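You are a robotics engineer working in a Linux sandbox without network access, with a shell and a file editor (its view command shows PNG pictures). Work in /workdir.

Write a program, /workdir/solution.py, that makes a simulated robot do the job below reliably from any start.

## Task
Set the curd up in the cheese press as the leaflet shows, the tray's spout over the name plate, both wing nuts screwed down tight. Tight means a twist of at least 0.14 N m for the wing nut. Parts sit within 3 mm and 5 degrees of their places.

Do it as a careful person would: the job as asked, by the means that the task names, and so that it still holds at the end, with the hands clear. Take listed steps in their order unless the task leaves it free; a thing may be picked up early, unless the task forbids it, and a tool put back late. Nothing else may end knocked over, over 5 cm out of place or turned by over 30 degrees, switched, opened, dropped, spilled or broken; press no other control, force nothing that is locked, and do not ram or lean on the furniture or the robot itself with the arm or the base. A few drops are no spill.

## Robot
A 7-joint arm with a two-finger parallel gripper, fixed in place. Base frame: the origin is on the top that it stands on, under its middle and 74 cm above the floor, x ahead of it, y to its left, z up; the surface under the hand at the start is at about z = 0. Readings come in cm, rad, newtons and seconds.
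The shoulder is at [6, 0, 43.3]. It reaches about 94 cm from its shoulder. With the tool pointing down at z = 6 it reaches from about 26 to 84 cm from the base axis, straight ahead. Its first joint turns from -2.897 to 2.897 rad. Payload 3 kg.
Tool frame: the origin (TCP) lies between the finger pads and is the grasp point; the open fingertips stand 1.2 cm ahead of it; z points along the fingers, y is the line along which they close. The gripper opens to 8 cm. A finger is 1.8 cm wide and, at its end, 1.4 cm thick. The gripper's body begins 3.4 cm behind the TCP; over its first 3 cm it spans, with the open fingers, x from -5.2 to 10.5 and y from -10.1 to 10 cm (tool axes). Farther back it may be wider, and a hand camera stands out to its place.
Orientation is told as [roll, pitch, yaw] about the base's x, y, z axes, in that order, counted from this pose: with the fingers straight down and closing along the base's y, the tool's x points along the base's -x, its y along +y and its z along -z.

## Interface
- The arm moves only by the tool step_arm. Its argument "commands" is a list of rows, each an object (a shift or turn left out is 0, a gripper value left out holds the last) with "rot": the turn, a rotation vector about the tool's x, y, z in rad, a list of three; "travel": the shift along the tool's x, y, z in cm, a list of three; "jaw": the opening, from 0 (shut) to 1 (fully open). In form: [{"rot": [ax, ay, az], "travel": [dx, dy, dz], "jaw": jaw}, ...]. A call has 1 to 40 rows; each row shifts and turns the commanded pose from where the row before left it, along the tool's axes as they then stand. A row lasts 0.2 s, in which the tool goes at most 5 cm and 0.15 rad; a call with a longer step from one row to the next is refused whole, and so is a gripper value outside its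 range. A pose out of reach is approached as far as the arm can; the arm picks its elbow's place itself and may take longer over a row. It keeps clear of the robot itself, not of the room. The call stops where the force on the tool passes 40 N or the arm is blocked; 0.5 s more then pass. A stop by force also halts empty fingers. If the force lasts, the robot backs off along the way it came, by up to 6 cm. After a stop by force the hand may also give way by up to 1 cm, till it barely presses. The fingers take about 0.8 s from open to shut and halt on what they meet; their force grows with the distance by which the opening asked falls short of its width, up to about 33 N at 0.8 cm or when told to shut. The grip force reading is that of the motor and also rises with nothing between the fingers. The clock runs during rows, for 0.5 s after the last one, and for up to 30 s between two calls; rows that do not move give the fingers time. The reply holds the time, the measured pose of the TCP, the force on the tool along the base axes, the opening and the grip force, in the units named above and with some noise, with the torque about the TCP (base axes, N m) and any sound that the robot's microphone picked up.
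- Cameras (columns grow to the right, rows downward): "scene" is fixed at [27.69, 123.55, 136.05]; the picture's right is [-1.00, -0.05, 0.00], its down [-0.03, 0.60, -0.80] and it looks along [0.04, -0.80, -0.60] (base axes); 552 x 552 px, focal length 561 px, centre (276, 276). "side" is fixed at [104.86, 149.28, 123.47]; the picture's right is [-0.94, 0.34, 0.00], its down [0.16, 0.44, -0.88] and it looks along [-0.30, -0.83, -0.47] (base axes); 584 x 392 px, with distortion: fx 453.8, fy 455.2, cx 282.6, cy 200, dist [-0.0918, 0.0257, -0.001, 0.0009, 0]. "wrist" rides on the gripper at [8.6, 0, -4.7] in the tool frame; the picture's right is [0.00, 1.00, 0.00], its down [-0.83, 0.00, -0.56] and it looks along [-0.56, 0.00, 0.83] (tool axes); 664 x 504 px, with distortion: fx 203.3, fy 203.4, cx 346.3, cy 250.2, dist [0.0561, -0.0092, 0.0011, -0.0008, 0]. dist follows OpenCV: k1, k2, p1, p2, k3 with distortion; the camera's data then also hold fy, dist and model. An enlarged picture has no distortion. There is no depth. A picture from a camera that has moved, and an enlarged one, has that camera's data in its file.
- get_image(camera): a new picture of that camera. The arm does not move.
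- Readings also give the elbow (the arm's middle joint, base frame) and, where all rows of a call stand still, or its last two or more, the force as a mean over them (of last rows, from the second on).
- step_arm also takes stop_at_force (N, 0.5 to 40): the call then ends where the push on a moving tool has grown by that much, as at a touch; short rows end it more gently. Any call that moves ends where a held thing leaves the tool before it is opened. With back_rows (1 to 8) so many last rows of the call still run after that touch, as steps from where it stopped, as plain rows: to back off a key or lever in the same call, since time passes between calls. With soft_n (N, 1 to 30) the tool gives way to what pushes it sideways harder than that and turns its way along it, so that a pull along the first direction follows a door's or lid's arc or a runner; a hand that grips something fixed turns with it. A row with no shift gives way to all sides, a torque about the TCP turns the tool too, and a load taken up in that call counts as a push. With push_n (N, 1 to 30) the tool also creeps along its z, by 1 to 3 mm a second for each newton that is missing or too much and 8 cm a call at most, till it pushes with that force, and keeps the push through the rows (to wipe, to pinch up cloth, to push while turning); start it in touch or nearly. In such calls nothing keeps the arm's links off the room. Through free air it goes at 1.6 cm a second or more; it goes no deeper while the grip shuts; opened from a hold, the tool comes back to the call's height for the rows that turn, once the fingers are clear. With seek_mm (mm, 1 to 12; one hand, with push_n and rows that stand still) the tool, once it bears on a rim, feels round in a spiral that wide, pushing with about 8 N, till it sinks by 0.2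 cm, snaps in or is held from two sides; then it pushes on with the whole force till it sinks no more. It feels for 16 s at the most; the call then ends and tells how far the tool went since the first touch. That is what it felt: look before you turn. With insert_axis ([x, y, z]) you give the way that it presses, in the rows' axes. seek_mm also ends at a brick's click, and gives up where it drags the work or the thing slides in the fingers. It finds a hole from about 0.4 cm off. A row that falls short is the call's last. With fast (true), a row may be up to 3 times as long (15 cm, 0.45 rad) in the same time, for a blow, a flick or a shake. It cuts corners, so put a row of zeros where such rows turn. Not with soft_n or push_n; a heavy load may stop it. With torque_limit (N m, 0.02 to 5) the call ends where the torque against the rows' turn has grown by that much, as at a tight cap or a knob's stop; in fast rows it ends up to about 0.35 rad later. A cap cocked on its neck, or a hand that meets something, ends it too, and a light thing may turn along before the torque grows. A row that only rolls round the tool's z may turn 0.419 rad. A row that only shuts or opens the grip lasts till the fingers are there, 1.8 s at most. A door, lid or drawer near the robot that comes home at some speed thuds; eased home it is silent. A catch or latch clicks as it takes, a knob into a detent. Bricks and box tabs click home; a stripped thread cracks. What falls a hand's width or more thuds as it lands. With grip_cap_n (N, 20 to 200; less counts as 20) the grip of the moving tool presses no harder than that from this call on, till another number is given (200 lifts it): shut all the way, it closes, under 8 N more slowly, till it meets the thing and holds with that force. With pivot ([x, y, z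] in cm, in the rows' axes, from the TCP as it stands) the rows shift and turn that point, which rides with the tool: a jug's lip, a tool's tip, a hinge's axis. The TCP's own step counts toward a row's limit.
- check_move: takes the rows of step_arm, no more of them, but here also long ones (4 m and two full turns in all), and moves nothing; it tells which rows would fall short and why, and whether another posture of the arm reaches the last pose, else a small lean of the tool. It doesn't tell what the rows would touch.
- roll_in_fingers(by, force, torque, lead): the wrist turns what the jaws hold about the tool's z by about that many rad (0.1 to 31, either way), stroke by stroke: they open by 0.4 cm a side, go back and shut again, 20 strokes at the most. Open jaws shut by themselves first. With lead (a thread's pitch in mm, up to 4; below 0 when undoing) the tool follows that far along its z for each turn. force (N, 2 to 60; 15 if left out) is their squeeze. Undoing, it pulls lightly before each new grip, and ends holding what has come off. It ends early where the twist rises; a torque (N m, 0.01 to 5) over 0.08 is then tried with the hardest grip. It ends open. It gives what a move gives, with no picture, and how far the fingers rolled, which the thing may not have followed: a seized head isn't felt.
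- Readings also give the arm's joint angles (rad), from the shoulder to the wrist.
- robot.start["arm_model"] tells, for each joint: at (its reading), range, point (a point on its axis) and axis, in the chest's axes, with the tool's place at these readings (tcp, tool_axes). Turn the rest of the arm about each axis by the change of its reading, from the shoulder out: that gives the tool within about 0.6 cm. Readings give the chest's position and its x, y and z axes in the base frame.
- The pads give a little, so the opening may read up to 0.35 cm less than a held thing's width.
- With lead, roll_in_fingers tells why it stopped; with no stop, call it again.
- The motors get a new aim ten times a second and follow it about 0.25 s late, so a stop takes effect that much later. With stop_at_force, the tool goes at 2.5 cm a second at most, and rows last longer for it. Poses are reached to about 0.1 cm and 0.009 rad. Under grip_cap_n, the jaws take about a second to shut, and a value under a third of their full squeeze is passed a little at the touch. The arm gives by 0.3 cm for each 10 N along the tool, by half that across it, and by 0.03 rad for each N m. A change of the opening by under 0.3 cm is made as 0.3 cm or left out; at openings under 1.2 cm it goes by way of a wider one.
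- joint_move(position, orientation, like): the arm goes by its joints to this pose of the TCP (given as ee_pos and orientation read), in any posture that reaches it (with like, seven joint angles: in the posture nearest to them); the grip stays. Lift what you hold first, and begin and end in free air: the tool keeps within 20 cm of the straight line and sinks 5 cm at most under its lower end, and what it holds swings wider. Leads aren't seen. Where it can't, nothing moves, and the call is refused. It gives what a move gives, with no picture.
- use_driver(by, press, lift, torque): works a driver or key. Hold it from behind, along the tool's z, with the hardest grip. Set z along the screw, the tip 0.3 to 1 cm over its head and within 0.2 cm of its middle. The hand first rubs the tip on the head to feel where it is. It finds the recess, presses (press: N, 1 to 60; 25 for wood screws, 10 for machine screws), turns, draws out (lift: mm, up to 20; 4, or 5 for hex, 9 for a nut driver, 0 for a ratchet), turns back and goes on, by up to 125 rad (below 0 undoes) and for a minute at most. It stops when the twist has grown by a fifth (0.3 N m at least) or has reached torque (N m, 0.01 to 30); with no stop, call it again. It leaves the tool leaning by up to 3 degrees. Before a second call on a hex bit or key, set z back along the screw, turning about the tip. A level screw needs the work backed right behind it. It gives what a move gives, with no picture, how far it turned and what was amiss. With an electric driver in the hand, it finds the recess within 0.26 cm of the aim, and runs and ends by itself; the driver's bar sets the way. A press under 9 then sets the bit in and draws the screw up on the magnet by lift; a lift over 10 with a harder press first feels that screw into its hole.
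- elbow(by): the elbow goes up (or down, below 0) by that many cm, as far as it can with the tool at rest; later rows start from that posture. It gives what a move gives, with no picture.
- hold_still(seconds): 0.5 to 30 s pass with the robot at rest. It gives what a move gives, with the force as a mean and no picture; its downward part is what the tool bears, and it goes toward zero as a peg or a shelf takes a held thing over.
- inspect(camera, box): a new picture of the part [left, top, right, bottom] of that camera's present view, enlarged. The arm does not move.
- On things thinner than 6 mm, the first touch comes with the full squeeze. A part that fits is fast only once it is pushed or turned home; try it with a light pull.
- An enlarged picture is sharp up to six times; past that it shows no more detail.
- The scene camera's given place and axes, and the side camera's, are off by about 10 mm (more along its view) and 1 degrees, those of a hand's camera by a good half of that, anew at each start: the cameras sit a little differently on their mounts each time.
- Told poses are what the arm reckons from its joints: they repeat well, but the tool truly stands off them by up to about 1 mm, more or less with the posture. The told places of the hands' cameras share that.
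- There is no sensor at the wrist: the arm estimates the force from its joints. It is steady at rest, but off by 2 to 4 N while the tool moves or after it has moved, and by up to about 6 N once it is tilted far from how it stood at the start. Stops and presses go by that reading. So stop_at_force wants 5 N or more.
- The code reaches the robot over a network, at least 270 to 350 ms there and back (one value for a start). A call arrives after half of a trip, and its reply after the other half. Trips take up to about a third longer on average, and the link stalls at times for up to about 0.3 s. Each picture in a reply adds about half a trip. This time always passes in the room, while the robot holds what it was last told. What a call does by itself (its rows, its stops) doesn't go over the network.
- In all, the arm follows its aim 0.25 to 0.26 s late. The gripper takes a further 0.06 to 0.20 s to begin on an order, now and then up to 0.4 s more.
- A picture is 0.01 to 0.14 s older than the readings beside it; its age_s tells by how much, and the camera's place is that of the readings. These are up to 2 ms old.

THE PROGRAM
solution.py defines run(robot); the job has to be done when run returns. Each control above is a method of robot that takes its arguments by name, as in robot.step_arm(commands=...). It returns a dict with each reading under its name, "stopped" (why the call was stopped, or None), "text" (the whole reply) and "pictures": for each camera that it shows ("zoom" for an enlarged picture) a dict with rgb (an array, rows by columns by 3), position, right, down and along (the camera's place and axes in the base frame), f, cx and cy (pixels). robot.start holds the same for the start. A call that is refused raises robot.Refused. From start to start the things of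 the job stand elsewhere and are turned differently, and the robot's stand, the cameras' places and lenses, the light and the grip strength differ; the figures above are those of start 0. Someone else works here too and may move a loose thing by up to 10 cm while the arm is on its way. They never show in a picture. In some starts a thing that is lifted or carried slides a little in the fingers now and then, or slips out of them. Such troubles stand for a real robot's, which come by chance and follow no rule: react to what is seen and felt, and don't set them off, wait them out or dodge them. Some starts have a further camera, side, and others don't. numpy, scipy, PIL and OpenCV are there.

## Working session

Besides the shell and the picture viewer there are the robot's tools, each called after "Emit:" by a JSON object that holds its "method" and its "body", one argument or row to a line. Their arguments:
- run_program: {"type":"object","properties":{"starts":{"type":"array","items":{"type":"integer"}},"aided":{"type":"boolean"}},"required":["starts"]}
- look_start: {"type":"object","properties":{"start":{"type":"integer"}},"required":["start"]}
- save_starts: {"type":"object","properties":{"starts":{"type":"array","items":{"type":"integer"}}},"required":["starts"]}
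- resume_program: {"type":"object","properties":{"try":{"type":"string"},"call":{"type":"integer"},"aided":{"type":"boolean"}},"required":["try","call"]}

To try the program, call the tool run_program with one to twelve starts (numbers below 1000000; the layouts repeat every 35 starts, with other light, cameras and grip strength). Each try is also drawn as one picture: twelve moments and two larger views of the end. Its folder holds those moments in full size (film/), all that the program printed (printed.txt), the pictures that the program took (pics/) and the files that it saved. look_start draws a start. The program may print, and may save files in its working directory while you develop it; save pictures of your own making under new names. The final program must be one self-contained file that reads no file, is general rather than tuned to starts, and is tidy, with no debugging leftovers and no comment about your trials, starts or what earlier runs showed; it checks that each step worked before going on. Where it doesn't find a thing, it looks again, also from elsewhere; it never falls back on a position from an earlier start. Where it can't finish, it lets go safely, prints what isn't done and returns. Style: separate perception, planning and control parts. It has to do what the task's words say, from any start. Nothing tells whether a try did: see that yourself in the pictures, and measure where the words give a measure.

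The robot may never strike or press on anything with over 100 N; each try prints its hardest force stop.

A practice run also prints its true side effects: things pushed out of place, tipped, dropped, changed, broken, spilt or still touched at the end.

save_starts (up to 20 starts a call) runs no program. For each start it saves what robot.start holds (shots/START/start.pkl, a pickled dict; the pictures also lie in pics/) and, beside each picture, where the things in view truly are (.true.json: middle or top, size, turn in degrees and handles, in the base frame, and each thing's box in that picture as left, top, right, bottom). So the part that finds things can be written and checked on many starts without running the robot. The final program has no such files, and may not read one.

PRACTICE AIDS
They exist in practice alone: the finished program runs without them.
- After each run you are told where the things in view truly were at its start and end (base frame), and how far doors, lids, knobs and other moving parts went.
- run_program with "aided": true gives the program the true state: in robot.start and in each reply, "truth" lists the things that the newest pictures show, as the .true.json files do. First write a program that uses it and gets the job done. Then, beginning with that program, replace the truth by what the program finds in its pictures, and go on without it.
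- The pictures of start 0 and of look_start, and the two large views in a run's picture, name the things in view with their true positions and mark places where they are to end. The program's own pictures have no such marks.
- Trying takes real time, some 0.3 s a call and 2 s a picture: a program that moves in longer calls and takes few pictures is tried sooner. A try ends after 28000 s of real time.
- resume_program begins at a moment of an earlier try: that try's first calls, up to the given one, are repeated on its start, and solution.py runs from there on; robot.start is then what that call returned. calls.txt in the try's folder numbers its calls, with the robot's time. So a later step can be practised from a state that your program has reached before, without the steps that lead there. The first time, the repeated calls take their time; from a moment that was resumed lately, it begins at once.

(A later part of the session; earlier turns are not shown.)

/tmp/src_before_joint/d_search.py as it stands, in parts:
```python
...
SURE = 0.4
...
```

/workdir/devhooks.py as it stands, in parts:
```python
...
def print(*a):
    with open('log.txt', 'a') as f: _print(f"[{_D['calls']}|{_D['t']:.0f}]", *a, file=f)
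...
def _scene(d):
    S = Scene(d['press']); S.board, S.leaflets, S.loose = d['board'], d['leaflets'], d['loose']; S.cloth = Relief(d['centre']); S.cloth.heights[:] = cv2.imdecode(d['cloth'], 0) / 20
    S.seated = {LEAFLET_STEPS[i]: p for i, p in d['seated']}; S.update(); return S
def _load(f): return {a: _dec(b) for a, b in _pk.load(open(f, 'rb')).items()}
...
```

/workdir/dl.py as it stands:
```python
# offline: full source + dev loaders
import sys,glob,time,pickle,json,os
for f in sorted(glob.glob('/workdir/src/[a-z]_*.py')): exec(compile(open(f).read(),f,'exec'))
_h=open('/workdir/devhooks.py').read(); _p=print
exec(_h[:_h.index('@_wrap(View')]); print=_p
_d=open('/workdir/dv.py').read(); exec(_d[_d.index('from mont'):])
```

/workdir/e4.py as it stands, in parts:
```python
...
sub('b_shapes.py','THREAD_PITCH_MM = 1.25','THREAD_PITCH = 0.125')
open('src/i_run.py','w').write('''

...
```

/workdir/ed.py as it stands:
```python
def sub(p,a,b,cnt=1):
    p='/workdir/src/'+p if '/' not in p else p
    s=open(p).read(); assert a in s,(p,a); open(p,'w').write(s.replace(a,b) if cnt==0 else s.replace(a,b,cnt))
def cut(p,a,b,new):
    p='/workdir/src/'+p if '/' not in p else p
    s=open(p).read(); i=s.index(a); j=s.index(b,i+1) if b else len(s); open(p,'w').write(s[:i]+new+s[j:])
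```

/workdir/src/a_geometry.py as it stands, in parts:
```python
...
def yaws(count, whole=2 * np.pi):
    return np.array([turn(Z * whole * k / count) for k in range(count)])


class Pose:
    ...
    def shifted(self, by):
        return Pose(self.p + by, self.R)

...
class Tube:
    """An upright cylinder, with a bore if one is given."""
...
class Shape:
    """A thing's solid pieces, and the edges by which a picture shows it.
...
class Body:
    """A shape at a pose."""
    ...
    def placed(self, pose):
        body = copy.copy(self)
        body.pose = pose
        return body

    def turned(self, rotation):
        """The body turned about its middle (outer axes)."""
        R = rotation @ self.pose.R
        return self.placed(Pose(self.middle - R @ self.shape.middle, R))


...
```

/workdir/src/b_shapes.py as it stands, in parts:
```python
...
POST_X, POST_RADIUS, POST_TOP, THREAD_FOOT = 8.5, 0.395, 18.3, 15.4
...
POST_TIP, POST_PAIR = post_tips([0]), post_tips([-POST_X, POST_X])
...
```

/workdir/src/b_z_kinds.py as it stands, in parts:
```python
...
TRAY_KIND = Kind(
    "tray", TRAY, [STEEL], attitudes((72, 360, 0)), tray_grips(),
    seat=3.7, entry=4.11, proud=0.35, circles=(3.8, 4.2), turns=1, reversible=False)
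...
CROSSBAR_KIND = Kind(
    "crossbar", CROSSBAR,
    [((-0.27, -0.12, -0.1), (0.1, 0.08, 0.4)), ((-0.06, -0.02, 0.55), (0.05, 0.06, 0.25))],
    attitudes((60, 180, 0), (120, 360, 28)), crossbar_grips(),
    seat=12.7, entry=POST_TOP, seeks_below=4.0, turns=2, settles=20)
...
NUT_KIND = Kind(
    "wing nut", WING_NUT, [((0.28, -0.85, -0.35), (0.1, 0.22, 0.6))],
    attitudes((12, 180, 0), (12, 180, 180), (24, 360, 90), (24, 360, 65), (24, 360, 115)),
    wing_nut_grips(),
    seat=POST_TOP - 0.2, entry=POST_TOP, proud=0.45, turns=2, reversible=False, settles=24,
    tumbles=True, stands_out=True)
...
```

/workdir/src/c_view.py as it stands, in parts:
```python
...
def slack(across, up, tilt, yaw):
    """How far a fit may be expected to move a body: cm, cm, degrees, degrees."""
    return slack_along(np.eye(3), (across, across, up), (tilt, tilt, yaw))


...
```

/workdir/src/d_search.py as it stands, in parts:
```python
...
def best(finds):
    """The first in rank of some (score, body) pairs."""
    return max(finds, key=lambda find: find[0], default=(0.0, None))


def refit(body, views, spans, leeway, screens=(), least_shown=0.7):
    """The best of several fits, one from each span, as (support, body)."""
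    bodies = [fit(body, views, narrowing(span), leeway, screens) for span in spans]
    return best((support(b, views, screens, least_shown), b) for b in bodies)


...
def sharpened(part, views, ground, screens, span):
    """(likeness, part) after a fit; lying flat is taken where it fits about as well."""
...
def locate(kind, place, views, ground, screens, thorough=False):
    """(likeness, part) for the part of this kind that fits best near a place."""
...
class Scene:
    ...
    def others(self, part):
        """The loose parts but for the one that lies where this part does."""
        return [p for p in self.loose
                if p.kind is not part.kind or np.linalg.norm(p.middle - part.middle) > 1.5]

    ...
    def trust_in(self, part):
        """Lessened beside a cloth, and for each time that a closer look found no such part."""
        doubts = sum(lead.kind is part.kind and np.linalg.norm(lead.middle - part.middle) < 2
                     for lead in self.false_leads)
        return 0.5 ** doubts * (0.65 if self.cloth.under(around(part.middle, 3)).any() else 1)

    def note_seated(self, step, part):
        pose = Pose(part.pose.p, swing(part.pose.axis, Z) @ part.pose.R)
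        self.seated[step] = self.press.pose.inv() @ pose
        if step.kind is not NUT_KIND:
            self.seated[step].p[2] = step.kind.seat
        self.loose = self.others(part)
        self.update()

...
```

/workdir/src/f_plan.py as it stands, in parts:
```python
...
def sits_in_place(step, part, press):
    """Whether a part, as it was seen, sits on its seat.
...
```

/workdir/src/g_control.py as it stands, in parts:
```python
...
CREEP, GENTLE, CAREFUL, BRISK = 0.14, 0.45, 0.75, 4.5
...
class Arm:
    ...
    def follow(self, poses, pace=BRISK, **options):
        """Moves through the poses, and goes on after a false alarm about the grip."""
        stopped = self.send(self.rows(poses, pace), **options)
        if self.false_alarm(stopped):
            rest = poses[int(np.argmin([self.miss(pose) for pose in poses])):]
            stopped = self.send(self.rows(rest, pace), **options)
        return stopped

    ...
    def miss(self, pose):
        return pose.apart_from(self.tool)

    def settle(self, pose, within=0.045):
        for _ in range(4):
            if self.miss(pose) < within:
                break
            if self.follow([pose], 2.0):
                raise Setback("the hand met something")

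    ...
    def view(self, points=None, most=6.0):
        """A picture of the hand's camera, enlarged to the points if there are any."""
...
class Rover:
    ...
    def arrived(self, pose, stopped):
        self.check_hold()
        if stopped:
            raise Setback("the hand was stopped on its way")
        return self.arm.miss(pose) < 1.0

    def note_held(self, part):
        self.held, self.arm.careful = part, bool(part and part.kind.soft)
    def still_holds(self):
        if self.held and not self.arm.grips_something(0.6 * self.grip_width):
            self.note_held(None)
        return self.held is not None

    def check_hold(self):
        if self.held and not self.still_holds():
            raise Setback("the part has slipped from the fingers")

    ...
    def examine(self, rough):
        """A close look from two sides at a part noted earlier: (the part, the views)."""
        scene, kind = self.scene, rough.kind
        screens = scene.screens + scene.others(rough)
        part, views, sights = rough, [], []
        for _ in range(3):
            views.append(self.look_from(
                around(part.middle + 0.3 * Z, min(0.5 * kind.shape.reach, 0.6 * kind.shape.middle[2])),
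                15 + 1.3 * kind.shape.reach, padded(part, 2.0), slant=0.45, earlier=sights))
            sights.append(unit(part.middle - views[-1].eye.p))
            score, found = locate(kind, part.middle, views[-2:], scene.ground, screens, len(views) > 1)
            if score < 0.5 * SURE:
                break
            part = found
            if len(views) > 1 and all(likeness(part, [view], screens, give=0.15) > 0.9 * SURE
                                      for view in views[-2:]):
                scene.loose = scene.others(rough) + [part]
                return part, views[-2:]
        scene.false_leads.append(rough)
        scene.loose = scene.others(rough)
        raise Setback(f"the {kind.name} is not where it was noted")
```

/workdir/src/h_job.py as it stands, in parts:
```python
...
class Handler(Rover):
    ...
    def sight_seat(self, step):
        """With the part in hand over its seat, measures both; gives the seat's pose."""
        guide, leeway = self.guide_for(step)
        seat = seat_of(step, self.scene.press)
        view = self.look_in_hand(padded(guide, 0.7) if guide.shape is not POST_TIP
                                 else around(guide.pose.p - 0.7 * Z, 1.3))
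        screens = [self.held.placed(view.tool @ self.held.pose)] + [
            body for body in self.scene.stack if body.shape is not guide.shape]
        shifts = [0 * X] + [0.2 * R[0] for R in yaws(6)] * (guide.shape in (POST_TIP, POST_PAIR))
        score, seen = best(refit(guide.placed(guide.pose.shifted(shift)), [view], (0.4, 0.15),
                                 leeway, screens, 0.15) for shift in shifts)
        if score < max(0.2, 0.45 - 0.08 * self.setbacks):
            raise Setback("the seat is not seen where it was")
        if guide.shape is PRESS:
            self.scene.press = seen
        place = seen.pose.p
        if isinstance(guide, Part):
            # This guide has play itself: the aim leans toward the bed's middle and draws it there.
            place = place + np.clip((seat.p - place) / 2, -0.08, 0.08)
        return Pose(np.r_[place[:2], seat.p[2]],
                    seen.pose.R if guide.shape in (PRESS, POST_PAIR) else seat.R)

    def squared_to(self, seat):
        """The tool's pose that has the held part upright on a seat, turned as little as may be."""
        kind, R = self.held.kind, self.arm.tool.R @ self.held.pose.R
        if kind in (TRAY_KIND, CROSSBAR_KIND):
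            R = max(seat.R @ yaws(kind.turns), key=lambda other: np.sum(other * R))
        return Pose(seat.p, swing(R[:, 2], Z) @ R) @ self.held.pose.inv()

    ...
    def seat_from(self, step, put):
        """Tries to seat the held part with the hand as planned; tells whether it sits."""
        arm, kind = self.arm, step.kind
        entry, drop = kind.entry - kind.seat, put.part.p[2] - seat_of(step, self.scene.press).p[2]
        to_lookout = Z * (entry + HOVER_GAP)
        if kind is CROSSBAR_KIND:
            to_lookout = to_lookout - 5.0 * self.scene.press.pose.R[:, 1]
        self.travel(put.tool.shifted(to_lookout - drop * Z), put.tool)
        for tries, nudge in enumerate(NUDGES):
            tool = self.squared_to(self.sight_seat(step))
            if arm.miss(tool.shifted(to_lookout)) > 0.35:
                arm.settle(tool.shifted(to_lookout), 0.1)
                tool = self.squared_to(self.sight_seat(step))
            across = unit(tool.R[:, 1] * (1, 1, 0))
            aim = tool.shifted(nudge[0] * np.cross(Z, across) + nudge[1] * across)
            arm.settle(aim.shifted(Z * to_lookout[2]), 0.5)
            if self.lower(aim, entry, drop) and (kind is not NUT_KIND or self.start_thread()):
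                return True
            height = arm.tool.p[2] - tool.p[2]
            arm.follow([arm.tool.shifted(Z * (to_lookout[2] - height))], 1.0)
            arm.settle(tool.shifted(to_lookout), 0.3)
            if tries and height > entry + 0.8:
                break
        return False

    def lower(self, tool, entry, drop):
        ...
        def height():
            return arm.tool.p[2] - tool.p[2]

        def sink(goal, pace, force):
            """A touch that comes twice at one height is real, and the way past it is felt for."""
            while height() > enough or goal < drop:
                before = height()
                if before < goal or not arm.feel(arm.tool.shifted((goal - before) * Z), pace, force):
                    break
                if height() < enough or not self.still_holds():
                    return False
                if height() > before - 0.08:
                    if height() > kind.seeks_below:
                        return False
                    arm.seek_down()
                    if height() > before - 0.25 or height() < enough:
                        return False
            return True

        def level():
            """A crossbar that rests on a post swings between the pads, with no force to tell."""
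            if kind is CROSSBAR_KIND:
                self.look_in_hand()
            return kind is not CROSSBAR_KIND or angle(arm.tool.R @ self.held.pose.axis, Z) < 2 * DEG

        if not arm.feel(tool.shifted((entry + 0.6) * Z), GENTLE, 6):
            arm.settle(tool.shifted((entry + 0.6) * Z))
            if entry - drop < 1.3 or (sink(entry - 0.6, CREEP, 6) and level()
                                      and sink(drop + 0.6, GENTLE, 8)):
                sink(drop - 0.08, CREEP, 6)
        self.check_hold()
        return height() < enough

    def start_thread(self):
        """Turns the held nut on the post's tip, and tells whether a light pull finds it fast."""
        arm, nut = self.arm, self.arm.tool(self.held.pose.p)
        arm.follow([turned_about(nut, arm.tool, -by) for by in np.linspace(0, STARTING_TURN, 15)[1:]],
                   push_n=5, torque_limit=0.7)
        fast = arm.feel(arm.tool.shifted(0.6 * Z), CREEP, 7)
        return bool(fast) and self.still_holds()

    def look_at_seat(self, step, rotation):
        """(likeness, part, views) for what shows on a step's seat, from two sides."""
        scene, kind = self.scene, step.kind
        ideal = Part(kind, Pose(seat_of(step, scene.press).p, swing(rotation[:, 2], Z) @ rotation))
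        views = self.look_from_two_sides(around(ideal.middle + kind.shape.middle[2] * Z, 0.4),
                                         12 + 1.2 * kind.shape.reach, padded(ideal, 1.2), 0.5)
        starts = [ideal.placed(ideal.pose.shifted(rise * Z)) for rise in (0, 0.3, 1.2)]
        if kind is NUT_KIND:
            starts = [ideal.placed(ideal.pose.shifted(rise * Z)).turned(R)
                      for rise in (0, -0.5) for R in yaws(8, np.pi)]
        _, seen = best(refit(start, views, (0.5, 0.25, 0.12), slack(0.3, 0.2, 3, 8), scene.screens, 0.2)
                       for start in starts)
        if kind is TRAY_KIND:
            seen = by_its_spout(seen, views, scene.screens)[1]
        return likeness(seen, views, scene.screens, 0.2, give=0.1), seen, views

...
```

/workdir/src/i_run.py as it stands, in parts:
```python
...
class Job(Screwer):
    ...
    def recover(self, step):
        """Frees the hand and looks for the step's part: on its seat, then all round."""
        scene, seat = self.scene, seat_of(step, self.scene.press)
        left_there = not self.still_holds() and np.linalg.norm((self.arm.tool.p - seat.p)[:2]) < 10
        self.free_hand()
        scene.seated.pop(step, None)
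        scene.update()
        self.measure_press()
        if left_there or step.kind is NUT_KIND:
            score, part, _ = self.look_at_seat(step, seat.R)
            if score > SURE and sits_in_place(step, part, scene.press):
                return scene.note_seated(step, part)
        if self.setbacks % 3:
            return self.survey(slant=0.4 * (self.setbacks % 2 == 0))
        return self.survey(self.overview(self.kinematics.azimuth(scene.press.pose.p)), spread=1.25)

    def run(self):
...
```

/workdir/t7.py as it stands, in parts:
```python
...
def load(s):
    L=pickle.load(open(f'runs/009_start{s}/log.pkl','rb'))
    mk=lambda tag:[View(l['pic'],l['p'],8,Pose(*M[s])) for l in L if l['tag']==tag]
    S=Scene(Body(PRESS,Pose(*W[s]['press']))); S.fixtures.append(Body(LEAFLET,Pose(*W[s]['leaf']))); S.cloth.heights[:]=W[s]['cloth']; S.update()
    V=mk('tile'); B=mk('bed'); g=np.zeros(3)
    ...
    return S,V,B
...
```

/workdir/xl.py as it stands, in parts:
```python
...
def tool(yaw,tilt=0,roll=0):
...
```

View /tmp/a.png

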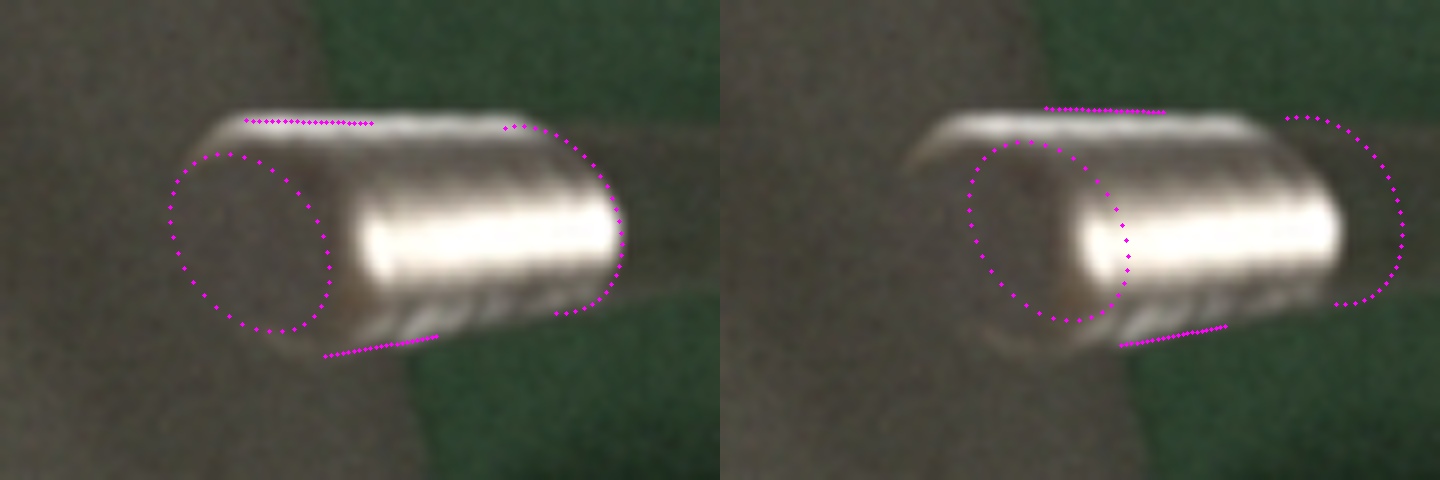

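```bash
cd /workdir; cat > t27.py <<'EOF'
exec(open('/workdir/dl.py').read())
OLD=Shape([Tube(POST_RADIUS, -9, -0.13)], rings=[(0.29,0,0,0)], walls=[(POST_RADIUS,-1.3,-0.2,0,0)], step=0.05)
res={}
for f in sorted(glob.glob('runs/044_start*/seat_*.pkl')+glob.glob('runs/038_start*/seat_*.pkl')):
    raw=pickle.load(open(f,'rb'))
    if raw['guide'][1]!='POST_TIP': continue
    d=_load(f); S=_scene(d); view=d['view']; guide=d['guide']; held=d['held']
    scr=[held.placed(view.tool@held.pose)]+S.stack; row=[]
    for shape,sig in ((OLD,99),(POST_TIP,0.35)):
        g=Body(shape,guide.pose); out=[]
        for sh in [0*X]+[0.2*R[0] for R in yaws(6)]:
            sc,b=refit(g.placed(g.pose.shifted(sh)),[view],(0.4,0.15),slack(0.2,0.015,0.1,0.15),scr,0.15)
            dd=b.pose.p-g.pose.p; out.append((sc*np.exp(-.5*dd@dd/sig**2),sc,*(dd@view.tool.R)[:2]))
        row+=max(out)[1:]
    res.setdefault(held.kind.name,[]).append(row)
    if np.hypot(row[1]-row[4],row[2]-row[5])>.08: print(f[9:],held.kind.name,np.round(row,2))
for k,r in res.items(): r=np.array(r); print(k,len(r),'mean',r.mean(0).round(2),'sd',r.std(0).round(2),'min',r.min(0).round(2))
EOF
OMP_NUM_THREADS=1 python3 t27.py
```

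```text
spring 50 mean [0.8  0.06 0.   0.8  0.06 0.  ] sd [0.1  0.06 0.04 0.09 0.06 0.04] min [ 0.57 -0.08 -0.08  0.58 -0.08 -0.06]
washer 42 mean [ 0.82  0.07 -0.01  0.82  0.07 -0.01] sd [0.08 0.06 0.05 0.08 0.06 0.05] min [ 0.65 -0.1  -0.18  0.65 -0.1  -0.18]
wing nut 39 mean [ 0.73  0.06 -0.01  0.73  0.06 -0.01] sd [0.07 0.04 0.05 0.07 0.04 0.05] min [ 0.48 -0.04 -0.15  0.48 -0.04 -0.15]
```

```bash
cd /workdir; python3 - <<'EOF'
from ed import *
sub('src/h_job.py','''        score, seen = best(refit(guide.placed(guide.pose.shifted(shift)), [view], (0.4, 0.15),
                                 leeway, screens, 0.15) for shift in shifts)
''','''        found = [refit(guide.placed(guide.pose.shifted(shift)), [view], (0.4, 0.15), leeway,
                       screens, 0.15) for shift in shifts]
        score, seen = max(found, key=lambda find: find[0] * np.exp(
            -4 * np.sum((find[1].pose.p - guide.pose.p) ** 2)))
''')
cut('src/h_job.py','''            height = arm.tool.p[2] - tool.p[2]
            arm.follow([arm.tool.shifted(Z * (to_lookout[2] - height))], 1.0)''','''            if tries and height''','''            height, part = arm.tool.p[2] - tool.p[2], arm.tool @ self.held.pose
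            arm.follow([self.squared_to(part.shifted(Z * max(rise - height, 0)))
                        for rise in (entry + 0.3, to_lookout[2])], 1.0)
            arm.settle(self.squared_to(seat).shifted(to_lookout), 0.3)
''')
sub('src/h_job.py','''            tool = self.squared_to(self.sight_seat(step))
            if arm.miss(tool.shifted(to_lookout)) > 0.35:
                arm.settle(tool.shifted(to_lookout), 0.1)
                tool = self.squared_to(self.sight_seat(step))
''','''            seat = self.sight_seat(step)
            if arm.miss(self.squared_to(seat).shifted(to_lookout)) > 0.35:
                arm.settle(self.squared_to(seat).shifted(to_lookout), 0.1)
                seat = self.sight_seat(step)
            tool = self.squared_to(seat)
''')
sub('src/h_job.py','''                if height() < enough or not self.still_holds():
                    return False
                if height() > before - 0.08:
                    if height() > kind.seeks_below:
''','''                self.check_hold()
                if height() < enough:
                    return False
                if height() > before - 0.08:
                    if not level() or height() > kind.seeks_below:
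''')
sub('src/h_job.py','''            if entry - drop < 1.3 or (sink(entry - 0.6, CREEP, 6) and level()
                                      and sink(drop + 0.6, GENTLE, 8)):
''','''            depths = (0.55, 1.1) if kind is CROSSBAR_KIND else (0.6,)
            if entry - drop < 1.3 or (all(sink(entry - by, CREEP, 6) and level() for by in depths)
                                      and sink(drop + 0.6, GENTLE, 8)):
''')
sub('src/h_job.py','''        return bool(fast) and self.still_holds()
''','''        self.check_hold()
        return bool(fast)
''')
cut('src/h_job.py','''        starts = [ideal.placed(ideal.pose.shifted(rise * Z)) for rise in (0, 0.3, 1.2)]''','''        if kind is TRAY_KIND:
            seen = by''','''

        def fits(rises):
            spins = yaws(8, np.pi) if kind is NUT_KIND else yaws(1)
            return [refit(ideal.placed(ideal.pose.shifted(rise * Z)).turned(R), views,
                          (0.5, 0.25, 0.12), slack(0.3, 0.2, 3, 8), scene.screens, 0.2)
                    for rise in rises for R in spins]

        found = fits((0, -0.5) if kind is NUT_KIND else (0, 0.3, 1.2))
        if best(found)[0] < SURE:
            found += fits(np.arange(1.9, kind.entry - kind.seat + 0.4, 0.7))
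        seen = best(found)[1]
'''[1:])
sub('src/i_run.py','''            if score > SURE and sits_in_place(step, part, scene.press):
                return scene.note_seated(step, part)
''','''            if score > SURE and sits_in_place(step, part, scene.press):
                return scene.note_seated(step, part)
            if score > 1.2 * SURE and scene.trust_in(part) > 0.6:
                scene.loose = scene.others(part) + [part]
                return None
''')
sub('src/g_control.py','''            score, found = locate(kind, part.middle, views[-2:], scene.ground, screens, len(views) > 1)
''','''            score, found = best([
                locate(kind, part.middle, views[-2:], scene.ground, screens, len(views) > 1),
                sharpened(part, views[-2:], scene.ground, screens, 0.3)])
''')
EOF
for r in runs/031_* runs/038_* runs/044_*; do awk '/STEP curd/{f=1} /STEP mould/{f=0} f' $r/log.txt | grep "hand \|close\|slipped" | head -9 | sed 's/^\[[0-9|]*\] *//; s/  */ /g; s/\[ /[/g; s/ rot \[[^]]*\]//; s/hand [0-9.]* d \[[-0-9.]* [-0-9.]* /dz/; s/ *\]//; s/close True 5.8/C/; s/Setback.*/SLIP/' | tr '\n' '|' | cut -c1-230 | sed "s#^#${r#runs/0} #"; echo; done | grep .
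```

```text
31_start61 C 5.1 4.3|dz0.22 w 5.07|dz-0. w 5.07|
31_start62 C 5.11 3.9|dz0.11 w 5.07|dz0. w 5.07|
31_start63 C 5.04 4.5|dz0.11 w 5.04|dz0.04 w 5.04|
31_start64 C 5.04 4.7|dz0.05 w 5.04|dz-0.03 w 5.04|
31_start65 C 5.05 4.4|dz0.12 w 5.05|dz0.01 w 5.02|
31_start66 C 5.04 5.1|dz0.12 w 5.02|dz0.1 w 5.02|
31_start67 C 5.15 4.0|dz0.09 w 5.15|dz0.01 w 5.15|
31_start68 C 4.26 13.1|dz0.8 w 4.99|SLIP|C 4.86 6.3|dz-0.05 w 4.86|dz0.36 w 4.86|close False 5.8 4.91 0.1|SLIP|C 4.76 6.9|
31_start69 C 4.67 3.7|SLIP|C 4.9 4.7|dz0.13 w 4.9|dz0.01 w 4.9|
31_start89 C 4.88 6.9|dz0.11 w 4.86|dz0. w 4.86|
38_start100 C 5.33 2.8|dz1.38 w 5.26|dz-0.02 w 5.26|
38_start101 C 5.3 2.1|dz0.43 w 5.3|dz0.16 w 5.3|
38_start102 C 5.25 3.0|dz0.1 w 5.25|dz0.01 w 5.25|
38_start103 C 5.12 3.5|dz0. w 5.12|dz0.1 w 5.12|
38_start104 C 5.28 2.4|dz0.08 w 5.28|SLIP|C 5.28 2.0|dz0.97 w 5.3|dz0.36 w 5.28|C 5.28 1.5|dz0.91 w 5.3|dz0.49 w 5.28|
38_start70 C 5.35 2.3|dz0.47 w 5.35|dz0.07 w 5.35|
38_start96 C 5.01 3.2|dz0.33 w 5.28|dz0.99 w 5.25|dz0.34 w 5.25|
38_start97 C 5.28 2.8|dz0.31 w 5.28|dz1.03 w 5.28|dz0.02 w 5.28|
38_start98 C 5.32 3.0|dz0.2 w 5.32|dz0.21 w 5.32|
38_start99 C 4.74 2.8|dz0.05 w 5.27|dz0.47 w 5.27|dz0.01 w 5.26|
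44_start71 C 5.35 1.8|dz0.21 w 5.35|dz0.01 w 5.35|
44_start72 C 5.25 2.6|dz0.19 w 5.25|dz0.03 w 5.25|
44_start73 C 5.27 2.9|dz0.09 w 5.27|dz0.2 w 5.27|
44_start74 C 5.3 2.4|dz0.83 w 5.36|dz0.91 w 5.28|dz0.03 w 5.28|
44_start75 C 5.3 2.7|dz0.09 w 5.3|dz-0.01 w 5.3|
44_start76 C 5.11 4.6|dz0.18 w 5.08|dz-0.03 w 5.08|
44_start77 C 5.3 2.6|dz0.14 w 5.3|dz0.65 w 5.3|dz-0.08 w 5.3|
44_start78 C 4.58 13.1|dz0.87 w 5.21|SLIP|C 4.61 14.6|SLIP|C 4.56 10.5|SLIP|C 5.26 1.1|dz0.17 w 5.26|
44_start79 C 5.17 3.5|dz0.21 w 5.17|dz0.08 w 5.17|
44_start80 C 4.76 1.9|dz0.08 w 5.33|dz1.09 w 5.33|dz0.05 w 5.33|
44_start81 C 5.3 2.1|dz0.68 w 5.29|dz0.26 w 5.29|
44_start82 C 5.29 3.0|dz0.03 w 5.29|dz0.11 w 5.29|
```

```bash
cd /workdir; cat src/f_plan.py
```

```text
# ======================================================================================
# Planning: where to look from, how to take a part and where to put it
# ======================================================================================

HAND_POINTS = surface_points(hand_solids(), 1.1)
FINGER_POINTS = surface_points(finger_solids(0.0)[3:], 0.45)
LOWEST_FLIGHT, HIGHEST_FLIGHT = 6.0, 50.0
EASY = 6.0
STEEPEST = np.cos(66 * DEG)
STARTING_TURN = 112 * DEG


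def finger_points(opening):
    right = FINGER_POINTS + Y * opening / 2
    return np.vstack([right, right * (1, -1, 1)])


def carried(poses, points):
    """The points, given in the tool's axes, at each of the tool's poses."""
    places, frames = np.array([p.p for p in poses]), np.array([p.R for p in poses])
    return points @ frames.transpose(0, 2, 1) + places[:, None]


def crowding(room):
    """The cost of having only so many cm of room."""
    return np.where(room > 0.1, 0.3 / np.clip(room, 0.1, 1.5) - 0.2, np.inf)


def alike(part):
    """Poses at which the part would look the same; round parts are taken by steps."""
    pose = part.pose
    if not part.kind.turns and abs(pose.axis[2]) < 0.9999:
        level = unit(np.cross(Z, pose.axis))
        pose = Pose(pose.p, np.array([np.cross(level, pose.axis), level, pose.axis]).T)
    ends = [pose] + [pose @ Pose(2 * part.shape.middle, turn(Y * np.pi))] * part.kind.reversible
    return [end @ Pose(R=R) for end in ends for R in yaws(part.kind.turns or 24)]


def pinches(part):
    """Grips that suit a part just as it lies, for when none of its own can be had."""
    points = part.pose(surface_points(part.shape.solids, 0.07 * part.shape.reach)) - part.middle
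    found = []
    for heading, tilt, roll in itertools.product(range(0, 360, 15), (-25, 0, 25, 45), (-15, 0, 15)):
        R = tool_axes(heading * DEG, tilt * DEG) @ turn(X * roll * DEG)
        local = points @ R
        for x, depth in itertools.product((-0.7, 0, 0.7), (0.4, 0.8, 1.2, 1.6)):
            q = local + (x, 0, depth)
            inset = np.minimum(0.85 - np.abs(q[:, 0]), np.minimum(q[:, 2] + 0.45, 1.15 - q[:, 2]))
            touched, firm = q[inset > 0], q[inset > 0.2]
            if len(firm) < 8:
                continue
            ends = [firm[s * firm[:, 1] > (s * firm[:, 1]).max() - 0.1].mean(0) for s in SIDES]
            width, skew = np.ptp(touched[:, 1]), angle(ends[1] - ends[0], Y)
            edgy = width - np.ptp(firm[:, 1])
            centre = (touched[:, 1].max() + touched[:, 1].min()) / 2
            passing = np.abs(q[np.abs(q[:, 0]) < 1.1, 1] - centre).max() - width / 2
            if 0.3 < width < 7.4 and skew < 0.4 and edgy < 0.3 and passing < 0.45:
                tool = Pose(part.middle - R @ (x, -centre, depth), R)
                found.append(Grip(part.pose.inv() @ tool, width,
                                  3 * skew + 3 * edgy + abs(x) + depth, False))
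    return found


def tip_grips(nut):
    """Level grips across the wing tips of a lying nut, which rests on its hub and one tip."""
    along, corners = unit(nut.pose.axis * (1, 1, 0)), nut.corners
    across = corners @ np.cross(Z, along)
    tips, found = corners[[across.argmin(), across.argmax()]], []
    for flip, tilt, gap in itertools.product((0, np.pi), range(-25, 66, 5), (0.09, 0.2)):
        R = tool_axes(np.arctan2(along[1], along[0]) + flip, tilt * DEG)
        level = corners[:, 2].min() + gap - (FINGER_POINTS @ R[2]).min()
        places = np.r_[tips.mean(0)[:2], level] + np.arange(-1, 1, 0.04)[:, None] * along
        x, _, z = np.abs((tips - places[:, None]) @ R - 0.36 * Z).T
        inset = np.minimum(np.minimum(0.89 - x, 0.83 - z), (1.48 - x - z) * 0.7).min(0)
        if inset.max() > 0.12:
            found.append(Grip(nut.pose.inv() @ Pose(places[inset.argmax()], R), np.ptp(across),
                              12 * max(0.0, 0.3 - inset.max()), False))
    return found


def turned_about(place, pose, by):
    """The pose, turned about the upright line through a place."""
    return Pose(place, turn(Z * by)) @ pose.shifted(-place)


def seat_of(step, press):
    return press.pose @ Pose([step.side * POST_X, 0, step.kind.seat])


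def sits_in_place(step, part, press):
    """Whether a part, as it was seen, sits on its seat.

    One that a post or a bore guides can be at the right height nowhere else, and it may rock
    there till the springs bear on it.
    """
    kind, seat = step.kind, seat_of(step, press)
    off, turned = part.pose.p - seat.p, heading(seat.R.T @ part.pose.R)
    low, high = (-1.0, 0.6) if kind is NUT_KIND else (-0.5, 0.5)
    aside, lean = {TRAY_KIND: (0.4, 3.5), CURD_KIND: (0.3, 4.5), MOULD_KIND: (0.4, 4.5),
                   FOLLOWER_KIND: (0.6, 4.5), BLOCK_KIND: (0.6, 6)}.get(kind, (0.7, 10))
    if kind in (TRAY_KIND, CROSSBAR_KIND) and np.cos(kind.turns * turned) < np.cos(
            kind.turns * 5 * DEG):
        return False
    return (np.linalg.norm(off[:2]) < aside and low < off[2] < high
            and angle(part.pose.axis, Z) < lean * DEG)


@dataclasses.dataclass
class Choice:
    """A pose for the tool with its cost, and the pose that the part then has."""
    cost: float = np.inf
    tool: Pose = None
    part: Pose = None
    grip: Grip = None


@dataclasses.dataclass
class Transfer:
    """A way to take a part and put it down: on its seat, or on the board to be taken anew."""
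    cost: float = np.inf
    pick: Choice = None
    put: Choice = None
    to_seat: bool = False

    def __bool__(self):
        return self.pick is not None


def cheapest(choices, further_cost, limit=np.inf):
    """The choice that costs least once further_cost is added, if any costs under limit."""
    choices, found = sorted(choices, key=lambda choice: choice.cost), Choice()
    for k in range(0, len(choices), 48):
        batch = [c for c in choices[k:k + 48] if c.cost < min(limit, found.cost - 0.15)]
        if not batch:
            break
        for choice, extra in zip(batch, further_cost([c.tool for c in batch])):
            if choice.cost + extra < min(limit, found.cost):
                found = dataclasses.replace(choice, cost=choice.cost + extra)
    return found


def summed(*costs):
    """A cost of poses that asks each later cost only for the poses still possible."""
    def total(poses):
        sums = np.zeros(len(poses))
        for cost in costs:
            possible = np.flatnonzero(np.isfinite(sums))
            if len(possible):
                sums[possible] += cost([poses[i] for i in possible])
        return sums
    return total


class Planner:
    def __init__(self, kinematics, scene):
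        self.kinematics, self.scene = kinematics, scene
        self.unreached = []

    def link_room(self, joints):
        """How far the forearm keeps from everything, for rows of joint angles."""
        scene, balls = self.scene, self.kinematics.link_balls(joints)
        tall = [body for body in [scene.press, *scene.leaflets, *scene.loose]
                if body.corners[:, 2].max() > 4]
        return np.min([balls[..., 2] - scene.ground.under(balls).clip(0, 5)]
                      + [body.distance(balls) for body in tall], axis=(0, 2)) - LINK_RADIUS

    def posture_cost(self, poses):
        joints, cost = self.kinematics.solve(poses)
        for other in self.unreached:
            apart = np.abs([p.twist_from(other) for p in poses]) / (2, 2, 2, 0.2, 0.2, 0.2)
            cost[apart.max(1) < 1] = np.inf
        return cost + crowding(0.5 * (self.link_room(joints) - 0.5))

    def way_out(self, tool):
        """Straight up within the fingers' plane; along the fingers where the stand overhangs."""
        column = tool(finger_points(6.0))[:, None] + np.arange(0, 12, 3)[:, None] * Z
        if self.scene.stand.distance(column).min() < 0.7:
            return -tool.axis
        return unit(Z - tool.R[:, 1] * tool.R[2, 1])

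    def hand_cost(self, bodies, held=()):
        """The cost of tool poses among some bodies, for fingers that close round what is held."""
        scene = self.scene
        for_fingers = scene.standing.with_bodies(bodies)
        for_hand = for_fingers.with_bodies([scene.stand, *held])

        def cost(opening, width):
            def fingers(poses):
                points = carried(poses, finger_points(opening))
                shut = for_fingers.gaps(carried(poses, finger_points(width)))[0]
                room = np.minimum(for_fingers.clearance(points), scene.stand.distance(points).min(1))
                return crowding(room * (shut > 0.03)) + in_cloth(points)

            def hand(poses):
                points = carried(poses, HAND_POINTS)
                room = for_hand.clearance(points)
                return np.where(room < 0.24, np.inf, crowding(room - 0.35).clip(0, 7)) + in_cloth(points)

            return summed(fingers, hand, self.posture_cost)

        def in_cloth(points):
            return (scene.cloth.under(points) - points[..., 2]).max(1).clip(0) ** 2

        return cost

    def viewpoint(self, points, distance, now, slant=0.0, earlier=(), towards=None):
        """A tool pose from which the camera sees the points, slant away from straight down.

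        Its line of sight differs from the earlier ones, and is near towards if that is given.
        """
        target, choices = points.mean(0), []
        azimuth = self.kinematics.azimuth(target)
        for yaw, tilt, aside in itertools.product(range(-90, 181, 30), (-15, 0, 12, 24), (8, 20, 32)):
            R = tool_axes(azimuth + yaw * DEG, tilt * DEG)
            sight = R @ turn(Y * -aside * DEG) @ Z
            cost = (4 * (angle(sight, -Z) - slant) ** 2
                    + sum(4 * max(0, 0.7 - angle(sight, other)) for other in earlier)
                    + (0 if towards is None else 6 * angle(sight, towards) ** 2)
                    + 0.12 * np.linalg.norm(rotvec(R @ now.R.T)))
            for scale in (1.0, 1.25, 1.6):
                place = target - scale * distance * sight - R @ CAMERA_IN_TOOL.p
                choices.append(Choice(cost + 1.5 * (scale - 1), Pose(place, R)))
        relief = self.scene.everything()
        hand = np.vstack([HAND_POINTS[::2]] + [finger_points(opening)[::3]
                                               for opening in (1.0, 4.5, FULL_OPENING)])
        screens = [body for body in self.scene.screens + self.scene.loose
                   if np.linalg.norm(body.middle - target) > 2]

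        def room(poses):
            return np.where(relief.headroom(carried(poses, hand)) > 2.5, 0, np.inf)

        def hidden(poses):
            eyes = np.repeat(carried(poses, CAMERA_IN_TOOL.p[None]), len(points), 1).reshape(-1, 3)
            covered = [body.hides(np.tile(points, (len(poses), 1)), eyes) for body in screens]
            return 4 * np.any(covered, axis=0).reshape(len(poses), -1).mean(1)

        return cheapest(choices, summed(room, hidden, self.posture_cost)).tool

    def column(self, pose, joints, heights, points):
        """Postures that lift the hand's points to some heights; not plumb where that is cramped."""
        scene, kinematics = self.scene, self.kinematics
        relief = scene.standing.with_bodies(scene.loose)

        def merit(aside):
            passed = carried(kinematics.lifted(pose, np.r_[1, 2:20:1.8], aside), points)
            return min(relief.clearance(passed).min(), scene.stand.distance(passed).min(),
                       0.7) - 0.04 * np.linalg.norm(aside)

        aside = np.zeros(3)
        if merit(aside) < 0.5:
            aside = max([aside] + [far * R[0] for far in (1, 2, 4) for R in yaws(8)], key=merit)
        rises = np.maximum(heights - pose.p[2], 0)
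        return kinematics.solve(kinematics.lifted(pose, rises, aside), joints)[0]

    def route(self, start, end, opening, held=None):
        """Postures by which the hand rises, crosses as low as it clears all, and sinks again.

        Each end of the way is given as (the tool's pose, the posture).
        """
        points = np.vstack([HAND_POINTS[::2], finger_points(opening)[::3]]
                           + ([held.pose(held.shape.skin)] if held else []))
        relief = self.scene.everything()

        def clear(*ends):
            postures = sweep(*ends)
            _, _, places, frames = self.kinematics.forward(postures)
            passed = (points @ frames.transpose(0, 2, 1) + places[:, None]).reshape(-1, 3)
            return (passed[:, 2].min() > LOWEST_FLIGHT and relief.headroom(passed) > 1.5
                    and self.link_room(postures).min() > 1.0)

        if clear(start[1], end[1]):
            return [end[1]]
        lowest = min(start[0].p[2], end[0].p[2])
        heights = np.arange(lowest, max(lowest + 5, HIGHEST_FLIGHT), LEVEL)
        up, down = self.column(*start, heights, points), self.column(*end, heights, points)
        top = next((k for k in range(len(heights)) if clear(up[k], down[k])), len(heights) - 1)
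        return [*thinned(up[:top + 1], clear), down[top], *thinned(down[top::-1], clear)]

    def insertion(self, step, grip, cost=None, limit=np.inf):
        """The best pose in which to let a part go over its seat."""
        kind, seat = step.kind, seat_of(step, self.scene.press)
        cost = cost or self.hand_cost(self.scene.loose)
        count = kind.turns if kind in (TRAY_KIND, CROSSBAR_KIND) else 24
        choices = [Choice(1.2 * drop, pose @ grip.tool, pose, grip)
                   for drop in {0, kind.drop / 2, kind.drop} for R in yaws(count)
                   for pose in [seat @ Pose(drop * Z, R)]]
        if not step.side:
            choices = [c for c in choices if c.tool(CAMERA_IN_TOOL.p)[2] > c.part.p[2] + 1]

        def from_over_posts(poses):
            return self.kinematics.solve([p.shifted(POST_TOP * Z) for p in poses])[1].clip(0, 3)

        def turning_on(poses):
            spare = self.kinematics.high[6] - self.kinematics.solve(poses)[0][:, 6]
            return np.where(spare > STARTING_TURN + 0.45, 0, np.inf) + self.posture_cost(
                [turned_about(seat.p, pose, -STARTING_TURN) for pose in poses])

        further = {TRAY_KIND: [from_over_posts], NUT_KIND: [turning_on]}.get(kind, [])
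        return cheapest(choices, summed(cost(grip.release, grip.width), *further), limit)

    def free_spots(self, part, relief):
        """Some places on the board with room for the part, the roomiest and handiest first."""
        spots = self.scene.board.pose(np.mgrid[-30:31:2.0, -16:13:2.0, BOARD_TOP:2].reshape(3, -1).T)
        radii = np.arange(0.0, 13, 0.75)
        rise = relief.under(spots[:, None, None] + radii[:, None, None] * yaws(32)[:, 0]) - BOARD_TOP
        flat, free = (np.where(blocked.any(2), radii[:, None].T, 13).min(1)
                      for blocked in (np.abs(rise) > 0.2, rise > 0.2))
        radius = np.linalg.norm(spots[:, :2] - self.kinematics.shoulder[:2], axis=1)
        merit = (free + np.minimum(flat, 5) - 0.25 * np.abs(radius - 47)
                 - 0.04 * np.linalg.norm(spots - part.middle, axis=1))
        long = part.kind is CROSSBAR_KIND
        chosen = []
        for k in np.argsort(-merit):
            if (flat[k] > (2 if long else min(part.shape.reach, 6) + 0.7)
                    and all(np.linalg.norm(spots[k] - other) > 5 for other in chosen)):
                chosen.append(spots[k])
        return chosen[:12 if long else 4]

    def putting_aside(self, part, bodies):
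        """A planner of where to let a part go on the board: upright, or in some attitude."""
        relief = self.scene.standing.with_bodies([self.scene.stand, *bodies])
        spots, cost = self.free_spots(part, relief), self.hand_cost(bodies)
        outline = part.shape.skin[::3] * 1.05

        def attitudes_for(grip):
            closing, most = grip.tool.R[:, 1], part.kind.settles * DEG
            for base in (np.eye(3), swing(closing, unit(closing * (1, 1, 0)))):
                for lean in np.unique(np.linspace(-most, most, 9)):
                    R = turn(base @ closing * lean) @ base
                    if angle(R[:, 2], Z) <= most + 0.01:
                        yield 1.5 * (angle(R[:, 2], Z) / max(most, 0.1)) ** 2, R

        def plan(grip, attitude=None, limit=np.inf, turns=yaws(12)):
            choices = []
            for price, R in attitudes_for(grip) if attitude is None else [(0.0, attitude)]:
                if (R @ grip.tool.R)[2, 2] > -STEEPEST or price > limit:
                    continue
                height = 0.06 - (part.shape.corners @ R[2]).min()
                poses = [Pose(spot + height * Z, yaw) @ Pose(R=R) for spot in spots
                         for yaw in self.scene.board.pose.R @ turns]
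                levels = relief.under(carried(poses, outline)) if poses else []
                choices += [Choice(price + 0.1 * (k // 12), pose @ grip.tool, pose, grip)
                            for k, (pose, level) in enumerate(zip(poses, levels))
                            if level.max() < BOARD_TOP + 0.2 and level.mean() > 0.9 * BOARD_TOP]
            return cheapest(choices, cost(grip.release, grip.width), limit)

        return plan

    def best_transfer(self, part, grips, poses, putting, limit=np.inf):
        """The transfer with the grip that serves both taking and putting best."""
        options = []
        for grip in grips:
            frames = [(pose, pose.R @ grip.tool.R) for pose in poses]
            choices = [Choice(grip.cost + 0.6 * (1 + R[2, 2]) + 5 * R[2, 1] ** 2,
                              pose @ grip.tool, pose, grip)
                       for pose, R in frames if R[2, 2] < -STEEPEST and abs(R[2, 1]) < 0.45]
            options += [choices] * bool(choices)
        cost, found = self.hand_cost(self.scene.others(part), [part]), Transfer()
        for choices in sorted(options, key=lambda choices: min(c.cost for c in choices)):
            grip, room = choices[0].grip, min(limit, found.cost - 0.2)
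            pick = cheapest(choices, cost(grip.opening, grip.width), room)
            put = putting(pick, room - pick.cost) if pick.tool else Choice()
            if put.tool:
                found = Transfer(pick.cost + put.cost, pick, put)
        return found

    def direct(self, part, step):
        cost = self.hand_cost(self.scene.others(part))
        found = self.best_transfer(part, [g for g in part.kind.grips if g.final], alike(part),
                                   lambda pick, limit: self.insertion(step, pick.grip, cost, limit))
        return dataclasses.replace(found, to_seat=True)

    def standing_up(self, part, limit=np.inf):
        """The transfer that stands a part upright on a free spot."""
        plan = self.putting_aside(part, self.scene.others(part))

        def upright(pick, most):
            return plan(pick.grip, None, most)

        found = self.best_transfer(part, part.kind.grips, alike(part), upright, limit)
        if part.kind is NUT_KIND and abs(part.pose.axis[2]) < 0.6:
            found = self.best_transfer(part, tip_grips(part), [part.pose], upright,
                                       min(limit, found.cost)) or found
        return found

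    def relocation(self, part, easy, limit=np.inf):
        """The transfer that brings a part to a free spot: upright if it can, else as it lies."""
        plan, found = self.putting_aside(part, self.scene.others(part)), self.standing_up(part, limit)

        def as_it_lies(pick, most):
            return plan(pick.grip, pick.part.R, most)

        if found.cost > easy:
            found = self.best_transfer(part, part.kind.grips, alike(part), as_it_lies,
                                       min(limit, found.cost) - 3.5) or found
        if not found and limit == np.inf:
            found = self.best_transfer(part, pinches(part), [part.pose], as_it_lies)
        return found

    def laying_down(self, part, grip, upright, avoided=()):
        """Where to let a held part go: upright, or else so that it is easily stood up later."""
        plan = self.putting_aside(part, [*self.scene.loose, *avoided])
        found = plan(grip) if upright else Choice()
        if found.tool:
            return found
        attitude = part.pose.R
        if part.kind is NUT_KIND and part.pose.axis[2] < -0.9:
            attitude = turn(attitude[:, 0] * 30 * DEG) @ attitude
        for put in sorted((plan(grip, attitude, turns=R[None]) for R in yaws(12)),
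                          key=lambda put: put.cost):
            if put.cost < found.cost > 0.8 * EASY:
                later = self.standing_up(Part(part.kind, put.part), min(found.cost, 2 * EASY)).cost
                if put.cost + min(later, 2 * EASY) < found.cost:
                    found = dataclasses.replace(put, cost=put.cost + min(later, 2 * EASY))
        return found if found.tool else plan(grip, FINGERS_DOWN @ grip.tool.R.T)

    def transfer(self, part, step, moves=0):
        """How to take a part: straight to its seat, or first to a spot where it lies better.

        The more moves it has had already, the more awkward a grip may be.
        """
        easy, direct = EASY * (1 + moves), self.direct(part, step)
        if direct.cost < easy:
            return direct
        return self.relocation(part, easy, direct.cost - 3) or direct

    def among(self, loose):
        """A planner for the same scene with only these parts lying about."""
        scene = copy.copy(self.scene)
        scene.loose = loose
        return Planner(self.kinematics, scene)

    def in_the_way(self, part, step):
        """The neighbours that bar the way in which a part could otherwise be taken."""
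        pick = self.among([part]).transfer(part, step).pick

        def bars(other):
            cost = self.among([other]).hand_cost([other], [part])
            return np.isinf(cost(pick.grip.opening, pick.grip.width)([pick.tool])[0])

        return [other for other in self.scene.others(part) if pick and bars(other)]
```

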